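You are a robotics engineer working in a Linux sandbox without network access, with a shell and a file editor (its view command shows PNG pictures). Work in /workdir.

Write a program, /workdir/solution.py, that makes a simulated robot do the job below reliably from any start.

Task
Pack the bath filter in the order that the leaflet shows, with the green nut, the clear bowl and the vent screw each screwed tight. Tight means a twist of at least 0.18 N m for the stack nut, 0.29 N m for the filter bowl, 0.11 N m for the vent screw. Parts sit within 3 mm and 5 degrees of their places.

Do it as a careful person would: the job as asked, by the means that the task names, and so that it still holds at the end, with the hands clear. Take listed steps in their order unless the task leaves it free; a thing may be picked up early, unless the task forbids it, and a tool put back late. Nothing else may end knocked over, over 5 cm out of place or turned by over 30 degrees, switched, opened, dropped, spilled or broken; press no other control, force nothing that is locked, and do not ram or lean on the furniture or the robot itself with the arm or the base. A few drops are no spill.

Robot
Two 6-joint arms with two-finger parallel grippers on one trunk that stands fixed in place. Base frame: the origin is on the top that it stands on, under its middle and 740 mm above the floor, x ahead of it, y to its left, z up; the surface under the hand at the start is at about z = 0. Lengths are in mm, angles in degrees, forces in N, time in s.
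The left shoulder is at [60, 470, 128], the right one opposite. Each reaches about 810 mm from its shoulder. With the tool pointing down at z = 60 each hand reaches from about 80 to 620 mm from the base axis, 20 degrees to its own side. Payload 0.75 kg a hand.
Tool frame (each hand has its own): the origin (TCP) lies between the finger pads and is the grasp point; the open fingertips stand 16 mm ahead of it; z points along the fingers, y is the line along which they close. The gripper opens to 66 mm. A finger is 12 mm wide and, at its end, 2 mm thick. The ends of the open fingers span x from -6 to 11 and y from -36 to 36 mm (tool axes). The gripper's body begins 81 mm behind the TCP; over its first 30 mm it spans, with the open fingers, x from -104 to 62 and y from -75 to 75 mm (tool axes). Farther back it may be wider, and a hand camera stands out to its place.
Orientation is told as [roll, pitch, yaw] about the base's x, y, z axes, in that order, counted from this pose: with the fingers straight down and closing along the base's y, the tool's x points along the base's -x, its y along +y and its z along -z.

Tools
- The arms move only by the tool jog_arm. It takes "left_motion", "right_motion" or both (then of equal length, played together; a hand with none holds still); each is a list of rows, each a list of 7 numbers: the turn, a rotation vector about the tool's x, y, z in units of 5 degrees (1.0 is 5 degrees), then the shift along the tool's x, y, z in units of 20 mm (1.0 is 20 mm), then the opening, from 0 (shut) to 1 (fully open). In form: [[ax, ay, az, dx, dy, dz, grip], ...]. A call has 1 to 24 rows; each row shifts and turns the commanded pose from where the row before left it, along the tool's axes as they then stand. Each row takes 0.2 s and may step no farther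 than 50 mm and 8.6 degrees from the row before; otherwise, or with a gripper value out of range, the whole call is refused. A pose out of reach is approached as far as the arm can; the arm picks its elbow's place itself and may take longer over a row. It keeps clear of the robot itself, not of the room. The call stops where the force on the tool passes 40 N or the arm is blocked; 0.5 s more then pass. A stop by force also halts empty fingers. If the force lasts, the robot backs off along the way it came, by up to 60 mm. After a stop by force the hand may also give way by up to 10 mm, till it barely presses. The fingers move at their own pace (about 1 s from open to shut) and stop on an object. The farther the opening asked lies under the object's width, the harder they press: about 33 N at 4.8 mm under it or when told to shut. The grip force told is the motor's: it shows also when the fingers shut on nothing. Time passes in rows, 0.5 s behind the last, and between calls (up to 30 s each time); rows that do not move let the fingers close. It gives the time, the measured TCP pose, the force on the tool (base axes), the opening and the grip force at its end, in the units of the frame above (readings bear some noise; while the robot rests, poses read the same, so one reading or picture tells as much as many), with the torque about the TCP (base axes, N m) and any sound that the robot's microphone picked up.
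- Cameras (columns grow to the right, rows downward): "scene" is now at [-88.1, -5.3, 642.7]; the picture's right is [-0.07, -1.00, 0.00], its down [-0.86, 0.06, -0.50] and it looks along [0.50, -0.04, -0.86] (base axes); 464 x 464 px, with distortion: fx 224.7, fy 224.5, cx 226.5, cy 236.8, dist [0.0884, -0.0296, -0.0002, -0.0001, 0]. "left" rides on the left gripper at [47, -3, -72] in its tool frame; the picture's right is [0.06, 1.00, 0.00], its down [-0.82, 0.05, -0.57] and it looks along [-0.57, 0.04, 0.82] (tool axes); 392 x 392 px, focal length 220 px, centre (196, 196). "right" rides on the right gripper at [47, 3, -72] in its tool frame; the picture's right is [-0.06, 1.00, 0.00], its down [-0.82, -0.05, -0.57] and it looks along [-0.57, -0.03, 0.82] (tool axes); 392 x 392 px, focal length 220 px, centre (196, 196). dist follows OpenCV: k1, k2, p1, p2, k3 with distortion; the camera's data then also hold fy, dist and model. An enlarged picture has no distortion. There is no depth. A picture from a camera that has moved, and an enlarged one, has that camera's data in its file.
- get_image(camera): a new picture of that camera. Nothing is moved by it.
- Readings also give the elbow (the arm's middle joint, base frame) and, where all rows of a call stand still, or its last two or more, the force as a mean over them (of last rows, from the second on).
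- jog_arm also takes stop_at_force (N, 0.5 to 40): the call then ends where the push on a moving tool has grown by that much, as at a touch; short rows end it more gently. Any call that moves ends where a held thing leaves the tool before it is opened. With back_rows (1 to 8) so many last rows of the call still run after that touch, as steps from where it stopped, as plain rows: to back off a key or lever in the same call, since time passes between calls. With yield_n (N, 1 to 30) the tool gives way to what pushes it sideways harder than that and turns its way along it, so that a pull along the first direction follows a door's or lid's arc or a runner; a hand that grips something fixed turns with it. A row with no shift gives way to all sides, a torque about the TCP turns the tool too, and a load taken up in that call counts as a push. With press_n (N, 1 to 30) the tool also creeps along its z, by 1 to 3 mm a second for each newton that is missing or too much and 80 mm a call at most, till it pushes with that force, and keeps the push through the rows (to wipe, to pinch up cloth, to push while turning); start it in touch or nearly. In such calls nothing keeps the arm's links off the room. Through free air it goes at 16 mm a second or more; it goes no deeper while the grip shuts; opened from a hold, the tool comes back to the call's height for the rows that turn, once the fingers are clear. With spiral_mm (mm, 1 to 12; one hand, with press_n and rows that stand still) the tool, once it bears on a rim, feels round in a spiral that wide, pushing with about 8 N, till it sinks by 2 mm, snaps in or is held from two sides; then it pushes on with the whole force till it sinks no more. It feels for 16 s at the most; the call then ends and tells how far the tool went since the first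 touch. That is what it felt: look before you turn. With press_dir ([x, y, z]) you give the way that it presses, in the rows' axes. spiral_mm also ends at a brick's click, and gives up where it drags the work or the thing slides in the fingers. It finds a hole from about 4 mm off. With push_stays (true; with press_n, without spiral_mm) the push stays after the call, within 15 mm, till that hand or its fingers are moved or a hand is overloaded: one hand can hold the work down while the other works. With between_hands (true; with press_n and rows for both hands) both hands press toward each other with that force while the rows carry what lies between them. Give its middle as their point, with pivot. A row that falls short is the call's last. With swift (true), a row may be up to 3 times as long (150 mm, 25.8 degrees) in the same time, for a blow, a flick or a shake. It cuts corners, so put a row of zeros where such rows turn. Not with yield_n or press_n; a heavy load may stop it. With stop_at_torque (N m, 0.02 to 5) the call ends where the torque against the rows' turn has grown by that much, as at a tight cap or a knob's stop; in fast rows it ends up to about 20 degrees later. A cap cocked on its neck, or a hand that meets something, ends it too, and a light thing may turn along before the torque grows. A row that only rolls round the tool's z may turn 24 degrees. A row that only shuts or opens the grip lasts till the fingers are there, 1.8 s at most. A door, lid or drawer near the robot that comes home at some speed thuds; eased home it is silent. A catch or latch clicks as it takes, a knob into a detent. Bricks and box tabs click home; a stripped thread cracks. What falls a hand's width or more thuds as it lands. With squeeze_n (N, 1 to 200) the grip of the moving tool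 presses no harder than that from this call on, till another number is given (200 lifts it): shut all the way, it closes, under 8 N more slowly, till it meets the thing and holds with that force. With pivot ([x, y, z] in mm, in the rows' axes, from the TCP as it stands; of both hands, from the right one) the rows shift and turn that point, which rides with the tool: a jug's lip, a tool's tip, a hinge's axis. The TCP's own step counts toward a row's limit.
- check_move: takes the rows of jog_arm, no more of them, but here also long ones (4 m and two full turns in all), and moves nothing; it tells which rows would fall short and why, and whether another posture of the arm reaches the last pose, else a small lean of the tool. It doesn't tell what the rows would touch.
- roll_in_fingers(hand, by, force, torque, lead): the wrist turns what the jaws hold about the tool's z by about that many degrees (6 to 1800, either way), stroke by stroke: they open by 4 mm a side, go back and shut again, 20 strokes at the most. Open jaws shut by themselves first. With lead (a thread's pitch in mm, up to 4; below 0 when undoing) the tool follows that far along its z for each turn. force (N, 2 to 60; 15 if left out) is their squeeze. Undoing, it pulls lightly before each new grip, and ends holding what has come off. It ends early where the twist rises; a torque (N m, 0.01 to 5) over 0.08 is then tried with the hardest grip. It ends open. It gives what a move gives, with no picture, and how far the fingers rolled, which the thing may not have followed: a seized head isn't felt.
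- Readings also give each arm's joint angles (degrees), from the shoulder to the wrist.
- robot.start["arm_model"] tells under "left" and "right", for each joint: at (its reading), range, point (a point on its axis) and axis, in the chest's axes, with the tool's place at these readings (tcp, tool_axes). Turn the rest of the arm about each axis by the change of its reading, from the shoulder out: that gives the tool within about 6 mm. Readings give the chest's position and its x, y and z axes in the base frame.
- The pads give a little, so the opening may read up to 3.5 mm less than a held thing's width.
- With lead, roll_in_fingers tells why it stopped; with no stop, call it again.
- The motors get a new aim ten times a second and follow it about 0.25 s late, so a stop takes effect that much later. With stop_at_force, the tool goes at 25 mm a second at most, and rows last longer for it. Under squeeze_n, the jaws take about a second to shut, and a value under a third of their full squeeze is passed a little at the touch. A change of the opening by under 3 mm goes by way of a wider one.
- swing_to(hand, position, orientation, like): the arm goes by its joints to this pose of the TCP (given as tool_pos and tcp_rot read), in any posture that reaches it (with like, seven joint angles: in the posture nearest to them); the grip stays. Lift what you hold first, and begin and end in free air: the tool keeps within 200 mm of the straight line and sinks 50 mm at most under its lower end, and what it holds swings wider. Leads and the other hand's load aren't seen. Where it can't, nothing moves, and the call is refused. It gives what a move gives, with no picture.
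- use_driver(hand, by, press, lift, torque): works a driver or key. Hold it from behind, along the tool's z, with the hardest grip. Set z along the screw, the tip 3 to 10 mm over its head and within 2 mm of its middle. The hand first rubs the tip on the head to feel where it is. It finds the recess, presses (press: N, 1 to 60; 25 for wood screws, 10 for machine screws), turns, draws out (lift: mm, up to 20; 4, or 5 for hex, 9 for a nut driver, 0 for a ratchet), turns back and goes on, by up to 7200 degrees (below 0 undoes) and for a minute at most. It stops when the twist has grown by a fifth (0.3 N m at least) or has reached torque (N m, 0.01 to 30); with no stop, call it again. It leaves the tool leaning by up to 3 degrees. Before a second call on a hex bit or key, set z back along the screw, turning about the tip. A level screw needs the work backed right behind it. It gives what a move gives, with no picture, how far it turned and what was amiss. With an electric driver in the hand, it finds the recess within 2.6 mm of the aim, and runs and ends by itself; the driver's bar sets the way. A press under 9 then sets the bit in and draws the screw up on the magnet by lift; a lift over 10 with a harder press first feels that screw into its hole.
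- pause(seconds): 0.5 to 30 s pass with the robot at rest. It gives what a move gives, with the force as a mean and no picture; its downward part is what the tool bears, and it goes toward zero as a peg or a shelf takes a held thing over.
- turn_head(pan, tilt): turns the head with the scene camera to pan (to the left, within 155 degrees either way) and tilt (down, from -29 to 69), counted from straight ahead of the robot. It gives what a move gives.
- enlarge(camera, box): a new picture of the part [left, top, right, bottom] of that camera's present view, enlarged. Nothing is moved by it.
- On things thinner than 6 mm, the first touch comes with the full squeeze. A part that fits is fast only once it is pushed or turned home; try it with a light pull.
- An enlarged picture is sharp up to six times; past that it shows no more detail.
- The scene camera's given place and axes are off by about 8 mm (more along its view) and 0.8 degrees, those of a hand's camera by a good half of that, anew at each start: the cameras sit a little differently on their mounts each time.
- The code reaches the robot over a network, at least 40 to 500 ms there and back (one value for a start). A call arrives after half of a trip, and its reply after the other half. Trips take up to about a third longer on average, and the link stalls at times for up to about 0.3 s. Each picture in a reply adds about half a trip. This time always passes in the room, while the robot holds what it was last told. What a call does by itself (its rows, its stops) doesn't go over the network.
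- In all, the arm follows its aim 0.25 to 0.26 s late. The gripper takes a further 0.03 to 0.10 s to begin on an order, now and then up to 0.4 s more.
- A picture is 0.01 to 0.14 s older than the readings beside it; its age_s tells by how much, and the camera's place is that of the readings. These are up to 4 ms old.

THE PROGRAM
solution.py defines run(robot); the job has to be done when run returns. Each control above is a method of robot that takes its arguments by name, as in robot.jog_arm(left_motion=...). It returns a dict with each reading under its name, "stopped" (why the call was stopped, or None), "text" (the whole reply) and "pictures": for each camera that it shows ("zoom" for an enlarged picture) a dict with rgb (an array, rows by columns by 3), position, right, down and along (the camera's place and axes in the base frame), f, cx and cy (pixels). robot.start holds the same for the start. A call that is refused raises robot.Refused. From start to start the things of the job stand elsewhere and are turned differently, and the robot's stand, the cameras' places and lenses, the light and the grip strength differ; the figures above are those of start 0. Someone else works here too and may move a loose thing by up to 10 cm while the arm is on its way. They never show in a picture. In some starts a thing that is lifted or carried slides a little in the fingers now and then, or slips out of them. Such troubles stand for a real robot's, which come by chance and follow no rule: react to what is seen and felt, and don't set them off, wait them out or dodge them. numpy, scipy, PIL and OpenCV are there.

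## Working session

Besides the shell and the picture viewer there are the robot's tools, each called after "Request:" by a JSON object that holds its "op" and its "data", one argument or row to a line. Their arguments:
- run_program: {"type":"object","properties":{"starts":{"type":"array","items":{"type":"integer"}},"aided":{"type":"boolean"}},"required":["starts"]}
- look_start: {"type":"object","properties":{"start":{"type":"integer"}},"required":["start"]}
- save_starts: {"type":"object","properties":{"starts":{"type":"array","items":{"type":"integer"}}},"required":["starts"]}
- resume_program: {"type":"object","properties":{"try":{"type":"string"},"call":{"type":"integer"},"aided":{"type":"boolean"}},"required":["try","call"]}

Start 0 reads:
clock: 0.0
left_tool_pos: [332.7, 253.5, 279.1]
left_tcp_rot: [0.5, 0.6, -0.2]
left_contact_force: [-0.4, 0.3, 0.3]
left_moment: [-0.01, -0.06, 0.02]
left_width: 66.0
left_grip_force: 0.2
left_joint angles: [38.5, -0.8, 0.0, 81.2, 0.0, 100.5, 38.3]
left_elbow: [103.0, 436.0, 428.9]
right_tool_pos: [273.5, -91.9, 278.3]
right_tcp_rot: [-0.8, 0.4, 0.2]
right_contact_force: [0.9, 0.1, 0.3]
right_moment: [0.03, -0.01, 0.01]
right_width: 66.0
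right_grip_force: 0.0
right_joint angles: [60.6, 17.9, 0.0, 56.0, 0.0, 107.0, 60.3]
right_elbow: [133.0, -340.2, 395.0]
chest position: [0.0, 0.1, 127.9]
chest axes: [[1.0, 0.0, 0.0], [0.0, 1.0, 0.0], [0.0, 0.0, 1.0]]
head pan, tilt: [-4.2, 59.9]
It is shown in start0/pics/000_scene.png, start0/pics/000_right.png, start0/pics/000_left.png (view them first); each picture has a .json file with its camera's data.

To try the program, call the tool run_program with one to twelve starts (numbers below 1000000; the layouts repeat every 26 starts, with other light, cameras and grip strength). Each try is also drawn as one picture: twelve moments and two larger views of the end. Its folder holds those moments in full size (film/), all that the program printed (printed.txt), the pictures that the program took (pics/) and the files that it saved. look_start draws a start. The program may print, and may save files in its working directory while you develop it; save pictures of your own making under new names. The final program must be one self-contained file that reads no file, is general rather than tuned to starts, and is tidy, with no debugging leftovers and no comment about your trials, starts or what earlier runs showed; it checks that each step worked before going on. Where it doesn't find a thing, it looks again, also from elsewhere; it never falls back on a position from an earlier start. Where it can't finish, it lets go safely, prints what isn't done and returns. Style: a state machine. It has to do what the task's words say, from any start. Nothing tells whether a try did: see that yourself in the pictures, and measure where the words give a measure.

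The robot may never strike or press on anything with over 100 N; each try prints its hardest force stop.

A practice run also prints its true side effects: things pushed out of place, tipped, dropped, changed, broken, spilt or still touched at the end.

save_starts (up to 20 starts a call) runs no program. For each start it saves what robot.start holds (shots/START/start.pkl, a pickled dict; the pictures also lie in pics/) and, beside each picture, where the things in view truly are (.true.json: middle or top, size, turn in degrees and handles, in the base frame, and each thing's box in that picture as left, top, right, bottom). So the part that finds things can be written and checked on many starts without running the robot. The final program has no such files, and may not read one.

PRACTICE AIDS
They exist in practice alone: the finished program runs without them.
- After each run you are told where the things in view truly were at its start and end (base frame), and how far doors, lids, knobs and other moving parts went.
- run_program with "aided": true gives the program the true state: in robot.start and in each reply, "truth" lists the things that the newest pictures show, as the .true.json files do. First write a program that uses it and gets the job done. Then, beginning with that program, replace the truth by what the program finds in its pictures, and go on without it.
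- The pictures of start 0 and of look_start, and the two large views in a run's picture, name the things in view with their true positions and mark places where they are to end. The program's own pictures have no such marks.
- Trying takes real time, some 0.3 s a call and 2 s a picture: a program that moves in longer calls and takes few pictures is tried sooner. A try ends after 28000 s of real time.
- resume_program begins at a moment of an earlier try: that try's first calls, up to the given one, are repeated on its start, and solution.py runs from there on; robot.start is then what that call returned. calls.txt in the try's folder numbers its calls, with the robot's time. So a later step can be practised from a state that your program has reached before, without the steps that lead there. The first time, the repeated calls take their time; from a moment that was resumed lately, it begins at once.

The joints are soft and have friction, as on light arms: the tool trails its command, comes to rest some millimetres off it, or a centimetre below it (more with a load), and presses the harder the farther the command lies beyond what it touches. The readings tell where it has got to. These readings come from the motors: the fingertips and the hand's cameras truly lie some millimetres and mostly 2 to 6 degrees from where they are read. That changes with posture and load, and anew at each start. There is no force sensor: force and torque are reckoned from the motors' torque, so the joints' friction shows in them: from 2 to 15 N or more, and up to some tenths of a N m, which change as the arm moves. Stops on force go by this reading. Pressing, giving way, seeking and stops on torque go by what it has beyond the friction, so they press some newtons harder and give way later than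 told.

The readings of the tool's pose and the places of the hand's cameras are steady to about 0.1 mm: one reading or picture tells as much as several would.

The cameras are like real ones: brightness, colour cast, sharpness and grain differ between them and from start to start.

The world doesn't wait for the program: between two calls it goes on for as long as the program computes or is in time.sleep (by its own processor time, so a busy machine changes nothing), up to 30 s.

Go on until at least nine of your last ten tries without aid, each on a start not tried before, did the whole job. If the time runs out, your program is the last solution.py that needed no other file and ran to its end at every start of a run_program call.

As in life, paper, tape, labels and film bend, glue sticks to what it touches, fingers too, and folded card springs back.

```bash
cd /workdir; ls -laR . | head -50; cat start0/pics/*.json; nproc; free -g; python3 -c "import cv2, scipy, numpy, PIL; print(cv2.__version__, scipy.__version__, numpy.__version__, PIL.__version__)"; python3 --version
```

```text
.:
total 16
drwxr-xr-x  4 agent agent 4096 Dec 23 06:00 .
drwxr-xr-x 22 root  root  4096 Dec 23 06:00 ..
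drwxr-xr-x  2 agent agent 4096 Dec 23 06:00 pics
drwxr-xr-x  3 agent agent 4096 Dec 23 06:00 start0

./pics:
total 8
drwxr-xr-x 2 agent agent 4096 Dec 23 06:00 .
drwxr-xr-x 4 agent agent 4096 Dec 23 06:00 ..

./start0:
total 12
drwxr-xr-x 3 agent agent 4096 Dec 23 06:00 .
drwxr-xr-x 4 agent agent 4096 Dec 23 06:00 ..
drwxr-xr-x 2 agent agent 4096 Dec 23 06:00 pics

./start0/pics:
total 768
drwxr-xr-x 2 agent agent   4096 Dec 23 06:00 .
drwxr-xr-x 3 agent agent   4096 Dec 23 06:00 ..
-rw-r--r-- 1 agent agent    194 Jan  1  1970 000_left.json
-rw-r--r-- 1 agent agent 246812 Jan  1  1970 000_left.png
-rw-r--r-- 1 agent agent    195 Jan  1  1970 000_right.json
-rw-r--r-- 1 agent agent 230659 Jan  1  1970 000_right.png
-rw-r--r-- 1 agent agent    274 Jan  1  1970 000_scene.json
-rw-r--r-- 1 agent agent 279270 Jan  1  1970 000_scene.png
{"position": [285.6, 250.1, 352.0], "right": [-0.057, 0.9983, 0.0096], "down": [0.8232, 0.0415, 0.5662], "along": [0.5648, 0.0401, -0.8242], "f": 220.2, "cx": 196.0, "cy": 196.0, "age_s": 0.034}{"position": [227.4, -88.5, 349.4], "right": [0.0565, 0.9983, -0.0142], "down": [0.821, -0.0383, 0.5696], "along": [0.568, -0.0439, -0.8218], "f": 220.2, "cx": 196.0, "cy": 196.0, "age_s": 0.042}{"position": [-88.1, -5.3, 642.7], "right": [-0.0739, -0.9973, 0.0], "down": [-0.8626, 0.0639, -0.5018], "along": [0.5005, -0.0371, -0.865], "f": 224.7, "cx": 226.5, "cy": 236.8, "fy": 224.5, "dist": [0.0884, -0.0296, -0.0002, -0.0001, 0], "model": "radial", "age_s": 0.049}2
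               total        used        free      shared  buff/cache   available
Mem:               3           0           3           0           0           3
Swap:              0           0           0
4.12.0 1.16.1 2.3.5 12.3.0
Python 3.13.15
```

View /workdir/start0/pics/000_scene.png

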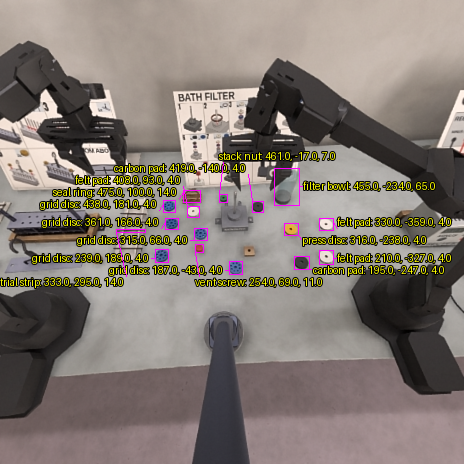

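View /workdir/start0/pics/000_right.png

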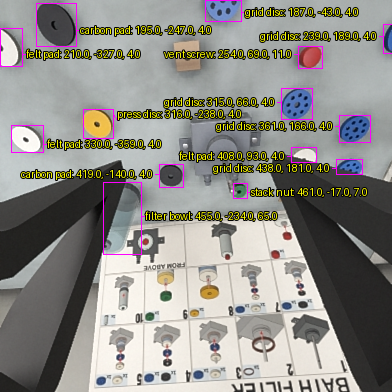

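View /workdir/start0/pics/000_left.png

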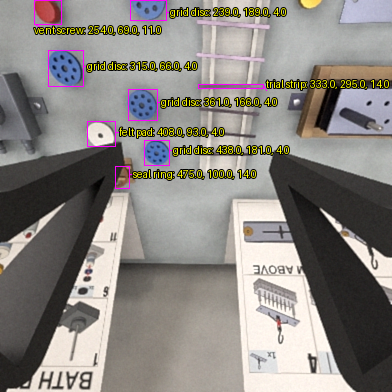

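Request:
{"op": "save_starts", "data": {
  "starts": [0,1,2,3,4,5,6,7,8,9,10,11,12,13,14,15,16,17,18,19]
}}

```text
shots/0: start.pkl, pics/000_scene.true.json, pics/000_right.true.json, pics/000_left.true.json
shots/1: start.pkl, pics/000_scene.true.json, pics/000_right.true.json, pics/000_left.true.json
shots/2: start.pkl, pics/000_scene.true.json, pics/000_right.true.json, pics/000_left.true.json
shots/3: start.pkl, pics/000_scene.true.json, pics/000_right.true.json, pics/000_left.true.json
shots/4: start.pkl, pics/000_scene.true.json, pics/000_right.true.json, pics/000_left.true.json
shots/5: start.pkl, pics/000_scene.true.json, pics/000_right.true.json, pics/000_left.true.json
shots/6: start.pkl, pics/000_scene.true.json, pics/000_right.true.json, pics/000_left.true.json
shots/7: start.pkl, pics/000_scene.true.json, pics/000_right.true.json, pics/000_left.true.json
shots/8: start.pkl, pics/000_scene.true.json, pics/000_right.true.json, pics/000_left.true.json
shots/9: start.pkl, pics/000_scene.true.json, pics/000_right.true.json, pics/000_left.true.json
shots/10: start.pkl, pics/000_scene.true.json, pics/000_right.true.json, pics/000_left.true.json
shots/11: start.pkl, pics/000_scene.true.json, pics/000_right.true.json, pics/000_left.true.json
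shots/12: start.pkl, pics/000_scene.true.json, pics/000_right.true.json, pics/000_left.true.json
shots/13: start.pkl, pics/000_scene.true.json, pics/000_right.true.json, pics/000_left.true.json
shots/14: start.pkl, pics/000_scene.true.json, pics/000_right.true.json, pics/000_left.true.json
shots/15: start.pkl, pics/000_scene.true.json, pics/000_right.true.json, pics/000_left.true.json
shots/16: start.pkl, pics/000_scene.true.json, pics/000_right.true.json, pics/000_left.true.json
shots/17: start.pkl, pics/000_scene.true.json, pics/000_right.true.json, pics/000_left.true.json
shots/18: start.pkl, pics/000_scene.true.json, pics/000_right.true.json, pics/000_left.true.json
shots/19: start.pkl, pics/000_scene.true.json, pics/000_right.true.json, pics/000_left.true.json
```

Request:
{"op": "look_start", "data": {
  "start": 1
}}

```text
clock: 0.0
left_tool_pos: [300.8, 469.8, 325.1]
left_tcp_rot: [0.1, 0.6, -0.2]
left_contact_force: [-0.2, -0.3, 1.1]
left_moment: [0.02, 0.05, -0.02]
left_width: 66.0
left_grip_force: 0.1
left_joint angles: [0.1, -19.1, 0.0, 90.9, -0.1, 108.9, -0.2]
left_elbow: [18.1, 470.1, 430.8]
right_tool_pos: [300.3, -469.9, 319.6]
right_tcp_rot: [-0.2, 0.7, 0.1]
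right_contact_force: [0.2, 0.3, -0.8]
right_moment: [0.04, 0.02, -0.04]
right_width: 66.0
right_grip_force: 0.0
right_joint angles: [0.2, -19.4, 0.0, 92.3, -0.2, 107.9, -0.1]
right_elbow: [16.1, -470.0, 430.9]
chest position: [-0.1, -0.0, 128.1]
chest axes: [[1.0, 0.0, 0.0], [0.0, 1.0, 0.0], [0.0, 0.0, 1.0]]
head pan, tilt: [-21.0, 55.8]
pictures: runs/002_start1/pics/000_scene.png, runs/002_start1/pics/000_right.png, runs/002_start1/pics/000_left.png
```

```bash
cd /workdir; ls shots/0 shots/0/pics; cat shots/0/pics/000_scene.true.json; python3 -c "
import pickle
d=pickle.load(open('shots/0/start.pkl','rb'))
for k,v in d.items():
    if k=='pictures':
        for c,p in v.items():
            print(c,{kk:(vv.shape if kk=='rgb' else vv) for kk,vv in p.items()})
    else: print(repr(k),':',v)
"
```

```text
shots/0:
pics
start.pkl

shots/0/pics:
000_left.json
000_left.png
000_left.true.json
000_right.json
000_right.png
000_right.true.json
000_scene.json
000_scene.png
000_scene.true.json
{"time_s": 0.0, "things": [{"name": "seal ring", "centre": [475.0, 100.0, 14.0], "size": [58.0, 58.0, 4.0], "yaw": -90.0, "tilt": 0, "foot_top_z": [12.0, 16.0], "box": [183, 190, 200, 202]}, {"name": "grid disc", "centre": [361.0, 166.0, 4.0], "size": [42.0, 42.0, 8.0], "yaw": -105.0, "tilt": 0, "foot_top_z": [0.0, 8.0], "box": [165, 218, 178, 229]}, {"name": "felt pad", "centre": [330.0, -359.0, 4.0], "size": [42.0, 42.0, 8.0], "yaw": 174.0, "tilt": 0, "foot_top_z": [0.0, 8.0], "box": [319, 218, 333, 230]}, {"name": "grid disc", "centre": [315.0, 66.0, 4.0], "size": [42.0, 42.0, 8.0], "yaw": -96.0, "tilt": 0, "foot_top_z": [0.0, 8.0], "box": [194, 228, 207, 240]}, {"name": "carbon pad", "centre": [195.0, -247.0, 4.0], "size": [42.0, 42.0, 8.0], "yaw": 160.0, "tilt": 0, "foot_top_z": [0.0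, 8.0], "box": [294, 256, 309, 269]}, {"name": "grid disc", "centre": [187.0, -43.0, 4.0], "size": [42.0, 42.0, 8.0], "yaw": -109.0, "tilt": 0, "foot_top_z": [0.0, 8.0], "box": [229, 261, 242, 274]}, {"name": "felt pad", "centre": [408.0, 93.0, 4.0], "size": [42.0, 42.0, 8.0], "yaw": -14.0, "tilt": 0, "foot_top_z": [0.0, 8.0], "box": [187, 206, 199, 217]}, {"name": "grid disc", "centre": [438.0, 181.0, 4.0], "size": [42.0, 42.0, 8.0], "yaw": -64.0, "tilt": 0, "foot_top_z": [0.0, 8.0], "box": [163, 200, 175, 212]}, {"name": "carbon pad", "centre": [419.0, -140.0, 4.0], "size": [42.0, 42.0, 8.0], "yaw": -101.0, "tilt": 0, "foot_top_z": [0.0, 8.0], "box": [252, 201, 263, 212]}, {"name": "grid disc", "centre": [239.0, 189.0, 4.0], "size": [42.0, 42.0, 8.0], "yaw": 37.0, "tilt": 0, "foot_top_z": [0.0, 8.0], "box": [155, 249, 168, 262]}, {"name": "felt pad", "centre": [210.0, -327.0, 4.0], "size": [42.0, 42.0, 8.0], "yaw": 160.0, "tilt": 0, "foot_top_z": [0.0, 8.0], "box": [319, 250, 333, 264]}, {"name": "press disc", "centre": [316.0, -238.0, 4.0], "size": [42.0, 42.0, 8.0], "yaw": -115.0, "tilt": 0, "foot_top_z": [0.0, 8.0], "box": [284, 223, 298, 235]}, {"name": "stack nut", "centre": [461.0, -17.0, 7.0], "size": [28.0, 28.0, 14.0], "yaw": -99.0, "tilt": 0, "foot_top_z": [0.0, 14.0], "box": [219, 194, 227, 202]}, {"name": "filter bowl", "centre": [455.0, -234.0, 65.0], "size": [56.0, 56.0, 130.0], "yaw": -99.0, "tilt": 0, "foot_top_z": [0.0, 130.0], "box": [274, 168, 299, 205]}, {"name": "vent screw", "centre": [254.0, 69.0, 11.0], "size": [24.0, 24.0, 21.0], "yaw": -8.0, "tilt": 0, "foot_top_z": [0.0, 21.0], "box": [195, 244, 203, 252]}, {"name": "trial strip", "centre": [333.0, 295.0, 14.0], "size": [90.0, 5.0, 2.0], "yaw": -89.0, "tilt": 0, "foot_top_z": [13.0, 15.0], "box":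 [116, 229, 145, 232]}]}'stopped' : None
'text' : clock: 0.0
left_tool_pos: [332.7, 253.5, 279.1]
left_tcp_rot: [0.5, 0.6, -0.2]
left_contact_force: [-0.4, 0.3, 0.3]
left_moment: [-0.01, -0.06, 0.02]
left_width: 66.0
left_grip_force: 0.2
left_joint angles: [38.5, -0.8, 0.0, 81.2, 0.0, 100.5, 38.3]
left_elbow: [103.0, 436.0, 428.9]
right_tool_pos: [273.5, -91.9, 278.3]
right_tcp_rot: [-0.8, 0.4, 0.2]
right_contact_force: [0.9, 0.1, 0.3]
right_moment: [0.03, -0.01, 0.01]
right_width: 66.0
right_grip_force: 0.0
right_joint angles: [60.6, 17.9, 0.0, 56.0, 0.0, 107.0, 60.3]
right_elbow: [133.0, -340.2, 395.0]
chest position: [0.0, 0.1, 127.9]
chest axes: [[1.0, 0.0, 0.0], [0.0, 1.0, 0.0], [0.0, 0.0, 1.0]]
head pan, tilt: [-4.2, 59.9]
'clock' : 0.0
'left_tool_pos' : [332.7, 253.5, 279.1]
'left_tcp_rot' : [0.5, 0.6, -0.2]
'left_contact_force' : [-0.4, 0.3, 0.3]
'left_moment' : [-0.01, -0.06, 0.02]
'left_width' : 66.0
'left_grip_force' : 0.2
'left_joint angles' : [38.5, -0.8, 0.0, 81.2, 0.0, 100.5, 38.3]
'left_elbow' : [103.0, 436.0, 428.9]
'right_tool_pos' : [273.5, -91.9, 278.3]
'right_tcp_rot' : [-0.8, 0.4, 0.2]
'right_contact_force' : [0.9, 0.1, 0.3]
'right_moment' : [0.03, -0.01, 0.01]
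'right_width' : 66.0
'right_grip_force' : 0.0
'right_joint angles' : [60.6, 17.9, 0.0, 56.0, 0.0, 107.0, 60.3]
'right_elbow' : [133.0, -340.2, 395.0]
'chest position' : [0.0, 0.1, 127.9]
'chest axes' : [[1.0, 0.0, 0.0], [0.0, 1.0, 0.0], [0.0, 0.0, 1.0]]
'head pan, tilt' : [-4.2, 59.9]
scene {'position': array([-88.1,  -5.3, 642.7]), 'right': array([-0.0739, -0.9973,  0.    ]), 'down': array([-0.8626,  0.0639, -0.5018]), 'along': array([ 0.5005, -0.0371, -0.865 ]), 'f': 224.7, 'cx': 226.5, 'cy': 236.8, 'fy': 224.5, 'dist': array([ 0.0884, -0.0296, -0.0002, -0.0001,  0.    ]), 'model': 'radial', 'age_s': 0.049, 'rgb': (464, 464, 3)}
right {'position': array([227.4, -88.5, 349.4]), 'right': array([ 0.0565,  0.9983, -0.0142]), 'down': array([ 0.821 , -0.0383,  0.5696]), 'along': array([ 0.568 , -0.0439, -0.8218]), 'f': 220.2, 'cx': 196.0, 'cy': 196.0, 'age_s': 0.042, 'rgb': (392, 392, 3)}
left {'position': array([285.6, 250.1, 352. ]), 'right': array([-0.057 ,  0.9983,  0.0096]), 'down': array([0.8232, 0.0415, 0.5662]), 'along': array([ 0.5648,  0.0401, -0.8242]), 'f': 220.2, 'cx': 196.0, 'cy': 196.0, 'age_s': 0.034, 'rgb': (392, 392, 3)}
'arm_model' : {'left': {'at': [38.47, -0.81, 0.0, 81.21, 0.01, 100.47, 38.27], 'range': [[-175.0, 175.0], [-104.0, 70.0], [0.0, 0.0], [2.0, 178.0], [-175.0, 175.0], [-105.0, 126.0], [-175.0, 175.0]], 'point': [[60.0, 470.0, -48.0], [60.0, 470.0, 0.0], [60.0, 470.0, 0.0], [103.3, 435.6, 300.8], [257.7, 312.9, 334.2], [334.9, 251.6, 350.9], [333.6, 252.6, 246.1]], 'axis': [[0.0, 0.0, -1.0], [0.6221, 0.783, 0.0], [0.0, 0.0, 0.0], [0.6221, 0.783, 0.0], [-0.772, 0.6134, -0.1667], [0.6221, 0.7829, -0.0002], [0.0121, -0.0094, 0.9999]], 'slides': [False, False, False, False, False, False, False], 'tcp': [332.6, 253.4, 151.1], 'tool_axes': [[-0.9999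, 0.0027, 0.0113], [0.0028, 1.0, 0.0093], [-0.0113, 0.0094, -0.9999]]}, 'right': {'at': [60.55, 17.95, 0.0, 56.0, 0.02, 106.96, 60.33], 'range': [[-175.0, 175.0], [-104.0, 70.0], [0.0, 0.0], [2.0, 178.0], [-175.0, 175.0], [-105.0, 126.0], [-175.0, 175.0]], 'point': [[60.0, -470.0, -48.0], [60.0, -470.0, 0.0], [60.0, -470.0, 0.0], [133.3, -340.2, 267.1], [227.8, -172.8, 322.4], [275.1, -89.1, 350.0], [274.2, -90.5, 245.3]], 'axis': [[0.0, 0.0, 1.0], [-0.8708, 0.4916, 0.0], [0.0, 0.0, 0.0], [-0.8708, 0.4916, 0.0], [0.4725, 0.8368, 0.2765], [-0.8709, 0.4915, 0.0004], [-0.0081, -0.0135, -0.9999]], 'slides': [False, False, False, False, False, False, False], 'tcp': [273.5, -91.8, 150.3], 'tool_axes': [[-1.0, -0.0032, 0.0074], [-0.0033, 0.9999, -0.0135], [-0.0073, -0.0135, -0.9999]]}}
```

View /workdir/runs/002_start1/pics/000_scene.png

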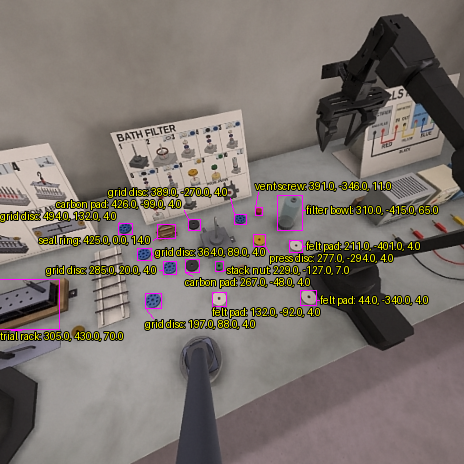

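Request:
{"op": "save_starts", "data": {
  "starts": [20,21,22,23,24,25]
}}

```text
shots/20: start.pkl, pics/000_scene.true.json, pics/000_right.true.json, pics/000_left.true.json
shots/21: start.pkl, pics/000_scene.true.json, pics/000_right.true.json, pics/000_left.true.json
shots/22: start.pkl, pics/000_scene.true.json, pics/000_right.true.json, pics/000_left.true.json
shots/23: start.pkl, pics/000_scene.true.json, pics/000_right.true.json, pics/000_left.true.json
shots/24: start.pkl, pics/000_scene.true.json, pics/000_right.true.json, pics/000_left.true.json
shots/25: start.pkl, pics/000_scene.true.json, pics/000_right.true.json, pics/000_left.true.json
```

```bash
cd /workdir; mkdir -p v; cat > montage.py <<'E'
import pickle, numpy as np, cv2
from PIL import Image
for k in range(3):
    ims=[]
    for s in range(k*9,min(26,k*9+9)):
        d=pickle.load(open(f'shots/{s}/start.pkl','rb'))
        im=d['pictures']['scene']['rgb'].copy()
        cv2.putText(im,str(s),(5,20),0,0.7,(255,255,0),2)
        ims.append(im)
    while len(ims)<9: ims.append(np.zeros_like(ims[0]))
    M=np.vstack([np.hstack(ims[i*3:i*3+3]) for i in range(3)])
    Image.fromarray(M).save(f'v/m{k}.png')
E
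python3 montage.py
python3 - <<'E'
import pickle, json
for s in range(26):
    d=pickle.load(open(f'/workdir/shots/{s}/start.pkl','rb'))
    t=json.load(open(f'/workdir/shots/{s}/pics/000_scene.true.json'))['things']
    print(s, d['left_tool_pos'], d['right_tool_pos'], d['head pan, tilt'], d['pictures']['scene']['position'], d['pictures']['scene']['f'])
    print('    ', '; '.join(f"{x['name'][:6]} {int(x['centre'][0])},{int(x['centre'][1])}" for x in t))
E
```

```text
0 [332.7, 253.5, 279.1] [273.5, -91.9, 278.3] [-4.2, 59.9] [-88.1  -5.3 642.7] 224.7
     seal r 475,100; grid d 361,166; felt p 330,-359; grid d 315,66; carbon 195,-247; grid d 187,-43; felt p 408,93; grid d 438,181; carbon 419,-140; grid d 239,189; felt p 210,-327; press  316,-238; stack  461,-17; filter 455,-234; vent s 254,69; trial  333,295
1 [300.8, 469.8, 325.1] [300.3, -469.9, 319.6] [-21.0, 55.8] [-88.  -27.6 648. ] 220.4
     seal r 425,0; grid d 494,132; felt p 132,-92; grid d 285,20; carbon 267,-48; grid d 364,89; felt p 44,-340; grid d 197,88; carbon 426,-99; grid d 389,-270; felt p 211,-401; press  277,-294; stack  229,-127; filter 310,-415; vent s 391,-346; trial  305,430
2 [291.3, 200.4, 279.1] [281.5, -66.0, 278.5] [-9.1, 54.1] [-81.7 -12.5 650.4] 192.0
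     seal r 475,100; grid d 104,-10; felt p 364,-173; grid d 179,132; carbon 291,-222; grid d 256,-14; felt p 170,-123; grid d 524,198; carbon 66,-199; grid d 419,200; felt p 445,-210; press  438,-298; stack  339,87; filter 185,-241; vent s 248,117; trial  299,292
3 [303.5, 181.3, 278.7] [286.0, -43.3, 277.3] [-4.3, 59.8] [-88.   -5.3 642.7] 221.8
     seal r 425,150; grid d 309,132; felt p 366,-343; grid d 175,55; carbon 350,-226; grid d 273,225; felt p 231,-121; grid d 352,-107; carbon 387,48; grid d 399,255; felt p 65,-207; press  155,-99; stack  424,-39; filter 246,-200; vent s 94,94; trial  283,345
4 [258.3, 130.0, 313.1] [315.2, -158.0, 278.4] [-8.9, 57.8] [-86.2 -11.5 645.3] 205.9
     seal r 425,150; grid d 191,218; felt p 444,-256; grid d 260,88; carbon 383,-176; grid d 436,4; felt p 327,-346; grid d 176,143; carbon 73,-197; grid d 380,226; felt p 171,-154; press  427,-72; stack  237,-126; filter 279,-199; vent s 332,150; trial  249,342
5 [278.6, 74.1, 278.5] [319.7, -149.3, 278.6] [-6.1, 58.1] [-86.1  -7.9 644.9] 211.6
     seal r 475,100; grid d 435,205; felt p 490,-81; grid d 278,120; carbon 103,-144; grid d 140,179; felt p 332,-257; grid d 267,28; carbon 399,-138; grid d 488,15; felt p 176,-25; press  251,-214; stack  178,-130; filter 474,-224; vent s 319,-179; trial  265,292
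6 [367.9, 385.0, 279.6] [300.8, -470.4, 325.0] [3.4, 64.5] [-94.2   3.9 637.1] 208.0
     seal r 475,150; grid d 382,175; felt p 256,-268; grid d 160,221; carbon 71,-84; grid d 129,102; felt p 232,-140; grid d 151,-71; carbon 442,-98; grid d 239,184; felt p 222,22; press  454,-207; stack  484,253; filter 349,-249; vent s 277,87; trial  367,347
7 [332.5, 253.5, 279.6] [285.3, -43.9, 278.1] [-14.3, 60.8] [-91.3 -17.5 641.6] 204.3
     seal r 475,100; grid d 147,-84; felt p 183,-165; grid d 405,181; carbon 320,-238; grid d 464,-129; felt p 187,22; grid d 396,-168; carbon 248,-241; grid d 367,77; felt p 290,-320; press  492,-359; stack  201,180; filter 460,-259; vent s 283,-117; trial  333,295
8 [321.6, 146.3, 279.0] [327.0, -133.0, 278.3] [-10.1, 52.9] [-80.7 -14.1 652. ] 204.0
     seal r 475,150; grid d 160,76; felt p 456,-210; grid d 275,75; carbon 190,-277; grid d 479,20; felt p 384,-104; grid d 359,126; carbon 480,-110; grid d 350,-180; felt p 154,-126; press  489,-331; stack  361,208; filter 291,-35; vent s 311,-107; trial  299,342
9 [299.5, 187.7, 279.2] [280.5, -68.5, 277.8] [-9.5, 64.1] [-94.4 -10.9 637.6] 210.9
     seal r 475,100; grid d 231,147; felt p 238,-236; grid d 248,-12; carbon 304,-228; grid d 319,-134; felt p 413,-174; grid d 131,101; carbon 420,-276; grid d 432,228; felt p 137,-159; press  459,-95; stack  374,93; filter 435,-367; vent s 282,69; trial  299,292
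10 [313.9, 162.6, 279.4] [279.1, -74.3, 278.5] [2.9, 62.7] [-91.8   3.5 639.2] 191.2
     seal r 475,100; grid d 383,91; felt p 279,-149; grid d 381,171; carbon 398,-340; grid d 287,156; felt p 161,-218; grid d 287,22; carbon 386,-207; grid d 162,131; felt p 176,-100; press  239,-217; stack  467,-3; filter 474,-203; vent s 310,88; trial  299,292
11 [309.4, 170.7, 278.9] [317.5, -153.7, 278.9] [-12.4, 54.8] [-83.4 -16.8 649.3] 191.2
     seal r 475,100; grid d 466,-83; felt p 260,-32; grid d 363,126; carbon 305,-279; grid d 501,210; felt p 171,7; grid d 229,94; carbon 166,-186; grid d 384,43; felt p 357,-179; press  91,-220; stack  467,-184; filter 429,-312; vent s 258,-362; trial  299,292
12 [308.4, 172.2, 279.5] [274.7, -88.7, 278.5] [-7.4, 65.2] [-95.7  -8.3 636.3] 212.1
     seal r 425,150; grid d 124,134; felt p 119,-73; grid d 325,182; carbon 283,-327; grid d 223,211; felt p 157,-241; grid d 231,142; carbon 202,59; grid d 423,21; felt p 303,-120; press  376,-89; stack  336,118; filter 396,-177; vent s 113,-136; trial  317,347
13 [324.9, 139.3, 278.4] [270.2, -101.4, 278.7] [-16.6, 56.1] [-86.4 -21.9 647.6] 195.5
     seal r 475,100; grid d 395,151; felt p 245,-24; grid d 314,194; carbon 240,-157; grid d 208,142; felt p 158,-108; grid d 348,-191; carbon 290,-342; grid d 136,159; felt p 92,-198; press  488,15; stack  471,-131; filter 436,-315; vent s 285,86; trial  299,292
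14 [298.4, 188.9, 300.3] [283.1, -56.4, 278.2] [-7.2, 64.6] [-94.8  -8.3 637. ] 200.7
     seal r 425,150; grid d 161,57; felt p 241,-209; grid d 205,217; carbon 377,-175; grid d 199,-129; felt p 345,112; grid d 283,-130; carbon 426,58; grid d 254,125; felt p 388,-78; press  404,-273; stack  148,-211; filter 70,-262; vent s 117,-27; trial  283,345
15 [309.5, 170.4, 279.0] [271.0, -98.7, 278.1] [-7.3, 63.7] [-93.7  -8.5 637.9] 191.0
     seal r 475,100; grid d 210,109; felt p 292,77; grid d 395,94; carbon 222,-19; grid d 403,-186; felt p 112,-61; grid d 512,241; carbon 344,-260; grid d 363,193; felt p 125,-183; press  233,-311; stack  260,-212; filter 428,-264; vent s 464,1; trial  299,292
16 [300.9, 469.8, 325.3] [300.3, -469.8, 320.7] [-24.1, 57.8] [-91.7 -30.5 645.3] 229.9
     seal r 425,0; grid d 161,68; felt p 408,-116; grid d 410,-197; carbon 419,-488; grid d 190,-24; felt p 406,-402; grid d 256,-250; carbon 74,-258; grid d 298,19; felt p 183,-117; press  279,-334; stack  241,-472; filter 400,-288; vent s 322,-232; trial  305,430
17 [326.0, 136.4, 277.6] [270.4, -99.5, 278.3] [-12.4, 50.6] [-78.8 -17.9 655.3] 193.3
     seal r 475,100; grid d 308,60; felt p 116,-197; grid d 549,213; carbon 132,-277; grid d 169,162; felt p 285,-178; grid d 382,151; carbon 426,-358; grid d 380,62; felt p 118,-47; press  467,-133; stack  182,-104; filter 475,18; vent s 375,91; trial  299,292
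18 [270.5, 100.2, 278.8] [310.6, -166.6, 278.9] [-12.5, 51.9] [-78.8 -18.1 651.6] 211.5
     seal r 475,100; grid d 157,-34; felt p 422,-371; grid d 200,81; carbon 382,-253; grid d 364,123; felt p 466,-97; grid d 254,-159; carbon 254,-231; grid d 159,-136; felt p 291,-368; press  455,-233; stack  446,14; filter 288,-38; vent s 372,-175; trial  265,292
19 [300.2, 470.7, 325.0] [300.5, -469.7, 319.8] [-15.7, 61.1] [-92.2 -19.2 641.1] 231.6
     seal r 475,0; grid d 182,-110; felt p 346,-272; grid d 458,-106; carbon 96,-185; grid d 393,106; felt p 344,-459; grid d 112,36; carbon 193,-185; grid d 349,-22; felt p 429,-306; press  280,-312; stack  200,20; filter 469,-218; vent s 253,-128; trial  355,430
20 [263.5, 118.4, 306.5] [397.0, -469.4, 300.0] [-8.4, 63.4] [-93.3  -9.8 638.3] 190.9
     seal r 475,50; grid d 160,22; felt p 203,-107; grid d 382,136; carbon 292,-97; grid d 325,-207; felt p 167,-189; grid d 260,181; carbon 481,-92; grid d 337,13; felt p 404,36; press  276,-346; stack  307,93; filter 479,-312; vent s 260,73; trial  265,242
21 [300.9, 470.1, 324.9] [300.3, -469.8, 320.2] [-28.8, 50.6] [-87.2 -40.  655.2] 197.4
     seal r 475,0; grid d 289,31; felt p 482,-358; grid d 215,-104; carbon 227,-419; grid d 183,14; felt p 308,-267; grid d 133,-198; carbon 327,-44; grid d 237,-299; felt p 442,-433; press  398,-309; stack  457,-99; filter 472,-211; vent s 489,-292; trial  355,430
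22 [321.3, 146.6, 278.8] [318.7, -150.3, 278.8] [-16.9, 61.8] [-93.6 -20.2 640.2] 190.8
     seal r 475,100; grid d 361,84; felt p 320,-256; grid d 80,43; carbon 389,-317; grid d 275,-177; felt p 142,-90; grid d 473,10; carbon 251,18; grid d 419,186; felt p 215,113; press  128,-272; stack  213,-171; filter 457,-149; vent s 278,-85; trial  299,292
23 [299.9, 186.8, 316.2] [277.6, -79.5, 278.4] [-1.8, 60.3] [-88.5  -2.2 642.1] 221.5
     seal r 475,150; grid d 172,116; felt p 270,15; grid d 244,226; carbon 448,-163; grid d 476,255; felt p 273,-102; grid d 254,154; carbon 213,-242; grid d 340,119; felt p 138,-44; press  88,-190; stack  293,-162; filter 459,-52; vent s 398,224; trial  299,342
24 [303.5, 180.5, 279.7] [325.4, -135.2, 278.6] [-8.2, 56.6] [-84.6 -10.8 646.9] 190.6
     seal r 475,100; grid d 236,199; felt p 295,-245; grid d 149,-96; carbon 326,112; grid d 470,-55; felt p 487,19; grid d 398,81; carbon 142,-244; grid d 150,153; felt p 479,-218; press  449,-146; stack  267,-4; filter 494,-335; vent s 243,57; trial  299,292
25 [325.6, 137.1, 278.9] [277.2, -80.9, 278.7] [-17.0, 65.7] [-98.7 -18.8 635.7] 193.0
     seal r 475,100; grid d 210,184; felt p 247,23; grid d 235,103; carbon 263,-250; grid d 505,186; felt p 370,-198; grid d 109,-158; carbon 452,-139; grid d 136,34; felt p 292,-65; press  281,-416; stack  387,162; filter 390,-341; vent s 165,-86; trial  299,292
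```

View /workdir/v/m0.png

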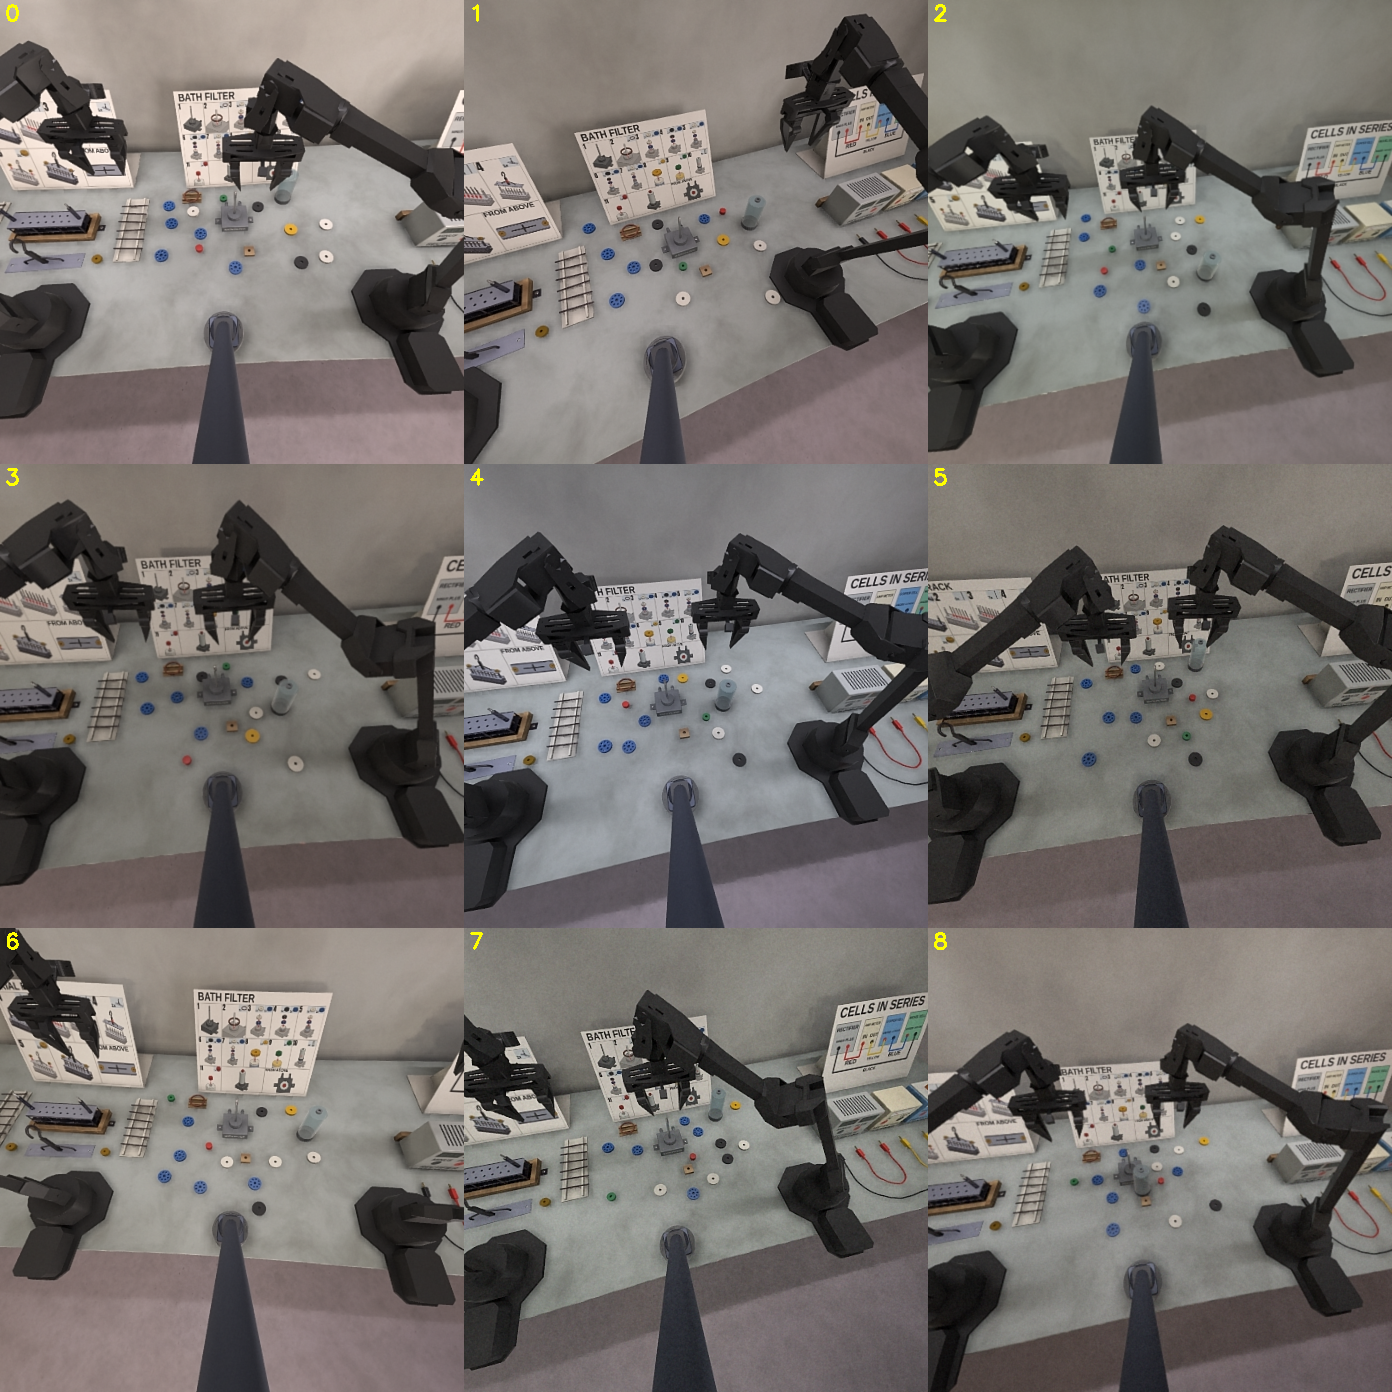

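```bash
cd /workdir; cat > solution.py <<'E'
import numpy as np
def run(robot):
    print([m for m in dir(robot) if not m.startswith('_')])
    for box in ([185,55,340,210],[190,70,265,145],[260,70,335,145],[190,105,265,180],[255,105,330,180],[200,155,277,232],[160,150,237,227],[205,200,282,277],[270,160,347,237]):
        r=robot.enlarge(camera='scene',box=box)
        p=r['pictures']['zoom']
        print(box,{k:(v.shape if k=='rgb' else v) for k,v in p.items()})
    print(r['text'])
    print(r.keys())
E
```

```text
(no output)
```

Request:
{"op": "run_program", "data": {
  "starts": [6],
  "aided": true
}}

```text
start 6: the program ran to its end; ended at 2 s after 9 calls; force stops 0; side effects: none; picture: runs/004_start6/film.png
truly, at the start (base frame, mm): seal ring middle [475.0, 150.0, 14.0], turned -90.0 degrees; grid disc middle [382.0, 175.0, 4.0], turned -40.0 degrees; felt pad middle [256.0, -268.0, 4.0], turned 136.0 degrees; grid disc middle [160.0, 221.0, 4.0], turned 114.0 degrees; carbon pad middle [71.0, -84.0, 4.0], turned -42.0 degrees; grid disc middle [129.0, 102.0, 4.0], turned 122.0 degrees; felt pad middle [232.0, -140.0, 4.0], turned -121.0 degrees; grid disc middle [151.0, -71.0, 4.0], turned -59.0 degrees; carbon pad middle [442.0, -98.0, 4.0], turned -22.0 degrees; grid disc middle [239.0, 184.0, 4.0], turned -74.0 degrees; felt pad middle [222.0, 22.0, 4.0], turned -3.0 degrees; press disc middle [454.0, -207.0, 4.0], turned 39.0 degrees; stack nut middle [484.0, 253.0, 7.0], turned 111.0 degrees; filter bowl middle [349.0, -249.0, 65.0], turned 112.0 degrees; vent screw middle [277.0, 87.0, 11.0], turned -51.0 degrees; trial strip middle [367.0, 347.0, 14.0], turned -95.0 degrees
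truly, at the end (base frame, mm): seal ring middle [475.0, 150.0, 14.0], turned -90.0 degrees; grid disc middle [382.0, 175.0, 4.0], turned -40.0 degrees; felt pad middle [256.0, -268.0, 4.0], turned 136.0 degrees; grid disc middle [160.0, 221.0, 4.0], turned 114.0 degrees; carbon pad middle [71.0, -84.0, 4.0], turned -42.0 degrees; grid disc middle [129.0, 102.0, 4.0], turned 122.0 degrees; felt pad middle [232.0, -140.0, 4.0], turned -121.0 degrees; grid disc middle [151.0, -71.0, 4.0], turned -59.0 degrees; carbon pad middle [442.0, -98.0, 4.0], turned -22.0 degrees; grid disc middle [239.0, 184.0, 4.0], turned -74.0 degrees; felt pad middle [222.0, 22.0, 4.0], turned -3.0 degrees; press disc middle [454.0, -207.0, 4.0], turned 39.0 degrees; stack nut middle [484.0, 253.0, 7.0], turned 111.0 degrees; filter bowl middle [349.0, -249.0, 65.0], turned 112.0 degrees; vent screw middle [277.0, 87.0, 11.0], turned -51.0 degrees; trial strip middle [367.0, 347.0, 14.0], turned -95.0 degrees
y([-0.9007, -0.0535, -0.4311]), 'along': array([ 0.4303,  0.0255, -0.9023]), 'f': 634.3, 'cx': 125.8, 'cy': 536.4, 'age_s': 0.04, 'rgb': (464, 464, 3)}
[190, 70, 265, 145] {'position': array([-94.2,   3.9, 637.1]), 'right': array([ 0.0592, -0.9982,  0.    ]), 'down': array([-0.9007, -0.0535, -0.4311]), 'along': array([ 0.4303,  0.0255, -0.9023]), 'f': 1310.6, 'cx': 225.9, 'cy': 1020.8, 'age_s': 0.04, 'rgb': (464, 464, 3)}
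[260, 70, 335, 145] {'position': array([-94.2,   3.9, 637.1]), 'right': array([ 0.0593, -0.9982,  0.    ]), 'down': array([-0.9007, -0.0535, -0.4311]), 'along': array([ 0.4303,  0.0255, -0.9023]), 'f': 1323.5, 'cx': -204.4, 'cy': 1023.7, 'age_s': 0.03, 'rgb': (464, 464, 3)}
[190, 105, 265, 180] {'position': array([-94.2,   3.9, 637.1]), 'right': array([ 0.0593, -0.9982,  0.    ]), 'down': array([-0.9007, -0.0535, -0.4311]), 'along': array([ 0.4303,  0.0255, -0.9023]), 'f': 1297.9, 'cx': 225.7, 'cy': 807.3, 'age_s': 0.053, 'rgb': (464, 464, 3)}
[255, 105, 330, 180] {'position': array([-94.2,   3.9, 637.1]), 'right': array([ 0.0593, -0.9982,  0.    ]), 'down': array([-0.9007, -0.0535, -0.4311]), 'along': array([ 0.4303,  0.0255, -0.9023]), 'f': 1314.9, 'cx': -174.8, 'cy': 811.7, 'age_s': 0.053, 'rgb': (464, 464, 3)}
[200, 155, 277, 232] {'position': array([-94.2,   3.9, 637.1]), 'right': array([ 0.0593, -0.9982,  0.    ]), 'down': array([-0.9007, -0.0535, -0.4311]), 'along': array([ 0.4303,  0.0255, -0.9023]), 'f': 1258.8, 'cx': 159.9, 'cy': 491.0, 'age_s': 0.043, 'rgb': (464, 464, 3)}
[160, 150, 237, 227] {'position': array([-94.2,   3.9, 637.1]), 'right': array([ 0.0593, -0.9982,  0.    ]), 'down': array([-0.9007, -0.0535, -0.4311]), 'along': array([ 0.4303,  0.0255, -0.9023]), 'f': 1264.0, 'cx': 400.3, 'cy': 521.7, 'age_s': 0.033, 'rgb': (464, 464, 3)}
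[205, 200, 282, 277] {'position': array([-94.2,   3.9, 637.1]), 'right': array([ 0.0593, -0.9982,  0.    ]), 'down': array([-0.9007, -0.0535, -0.4311]), 'along': array([ 0.4303,  0.0255, -0.9023]), 'f': 1256.1, 'cx': 130.2, 'cy': 221.8, 'age_s': 0.023, 'rgb': (464, 464, 3)}
[270, 160, 347, 237] {'position': array([-94.2,   3.9, 637.1]), 'right': array([ 0.0593, -0.9982,  0.    ]), 'down': array([-0.9007, -0.0535, -0.4311]), 'along': array([ 0.4303,  0.0255, -0.9023]), 'f': 1270.7, 'cx': -258.2, 'cy': 462.5, 'age_s': 0.047, 'rgb': (464, 464, 3)}
6.11 times; it has an f, cx and cy of its own
dict_keys(['stopped', 'text', '6.11 times; it has an f, cx and cy of its own', 'truth', 'pictures'])
```

```bash
cd /workdir; ls -R runs/004_start6; head -c 600 runs/004_start6/printed.txt; cat runs/004_start6/calls.txt; cat > mont.py <<'E'
import sys, numpy as np, cv2
from PIL import Image
def mont(files,out,cols=3,scale=1.0):
    ims=[np.array(Image.open(f).convert('RGB')) for f in files]
    H=max(i.shape[0] for i in ims);W=max(i.shape[1] for i in ims)
    o=[]
    for f,i in zip(files,ims):
        c=np.zeros((H,W,3),np.uint8);c[:i.shape[0],:i.shape[1]]=i
        if scale!=1: c=cv2.resize(c,None,fx=scale,fy=scale,interpolation=cv2.INTER_AREA if scale<1 else cv2.INTER_CUBIC)
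        cv2.putText(c,f.split('/')[-1][:-4],(3,12),0,0.4,(255,255,0),1)
        o.append(c)
    while len(o)%cols: o.append(np.zeros_like(o[0]))
    Image.fromarray(np.vstack([np.hstack(o[i:i+cols]) for i in range(0,len(o),cols)])).save(out)
if __name__=='__main__':
    mont(sys.argv[4:],sys.argv[1],int(sys.argv[2]),float(sys.argv[3]))
E
python3 mont.py v/a.png 3 1 runs/004_start6/pics/*zoom*.png
```

```text
runs/004_start6:
calls.txt
film
film.png
pics
printed.txt
solution.py

runs/004_start6/film:
00_0s.png
01_0s.png
02_0s.png
03_0s.png
04_0s.png
05_0s.png
06_2s.png
07_2s.png
08_2s.png
09_2s.png
10_2s.png
11_2s.png

runs/004_start6/pics:
000_left.json
000_left.png
000_right.json
000_right.png
000_scene.json
000_scene.png
001_zoom.json
001_zoom.png
002_zoom.json
002_zoom.png
003_zoom.json
003_zoom.png
004_zoom.json
004_zoom.png
005_zoom.json
005_zoom.png
006_zoom.json
006_zoom.png
007_zoom.json
007_zoom.png
008_zoom.json
008_zoom.png
009_zoom.json
009_zoom.png
['Refused', 'start']
[185, 55, 340, 210] {'position': array([-94.2,   3.9, 637.1]), 'right': array([ 0.0593, -0.9982,  0.    ]), 'down': array([-0.9007, -0.0535, -0.4311]), 'along': array([ 0.4303,  0.0255, -0.9023]), 'f': 634.3, 'cx': 125.8, 'cy': 536.4, 'age_s': 0.04, 'rgb': (464, 464, 3)}
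[190, 70, 265, 145] {'position': array([-94.2,   3.9, 637.1]), 'right': array([ 0.0592, -0.9982,  0.    ]), 'down': array([-0.9007, -0.0535, -0.4311]), 'along': array([ 0.4303,  0.0255, -0.9023]), 'f': 1310.6, 'cx': 225.9, 'cy': 1020.8, 'age_s': 0.04, 'rgb': (464, 464, 3)}
[260, 70, 335, 145] {'position': 1 0.1 s enlarge
2 0.3 s enlarge
3 0.5 s enlarge
4 0.7 s enlarge
5 0.9 s enlarge
6 1.1 s enlarge
7 1.2 s enlarge
8 1.4 s enlarge
9 1.6 s enlarge
```

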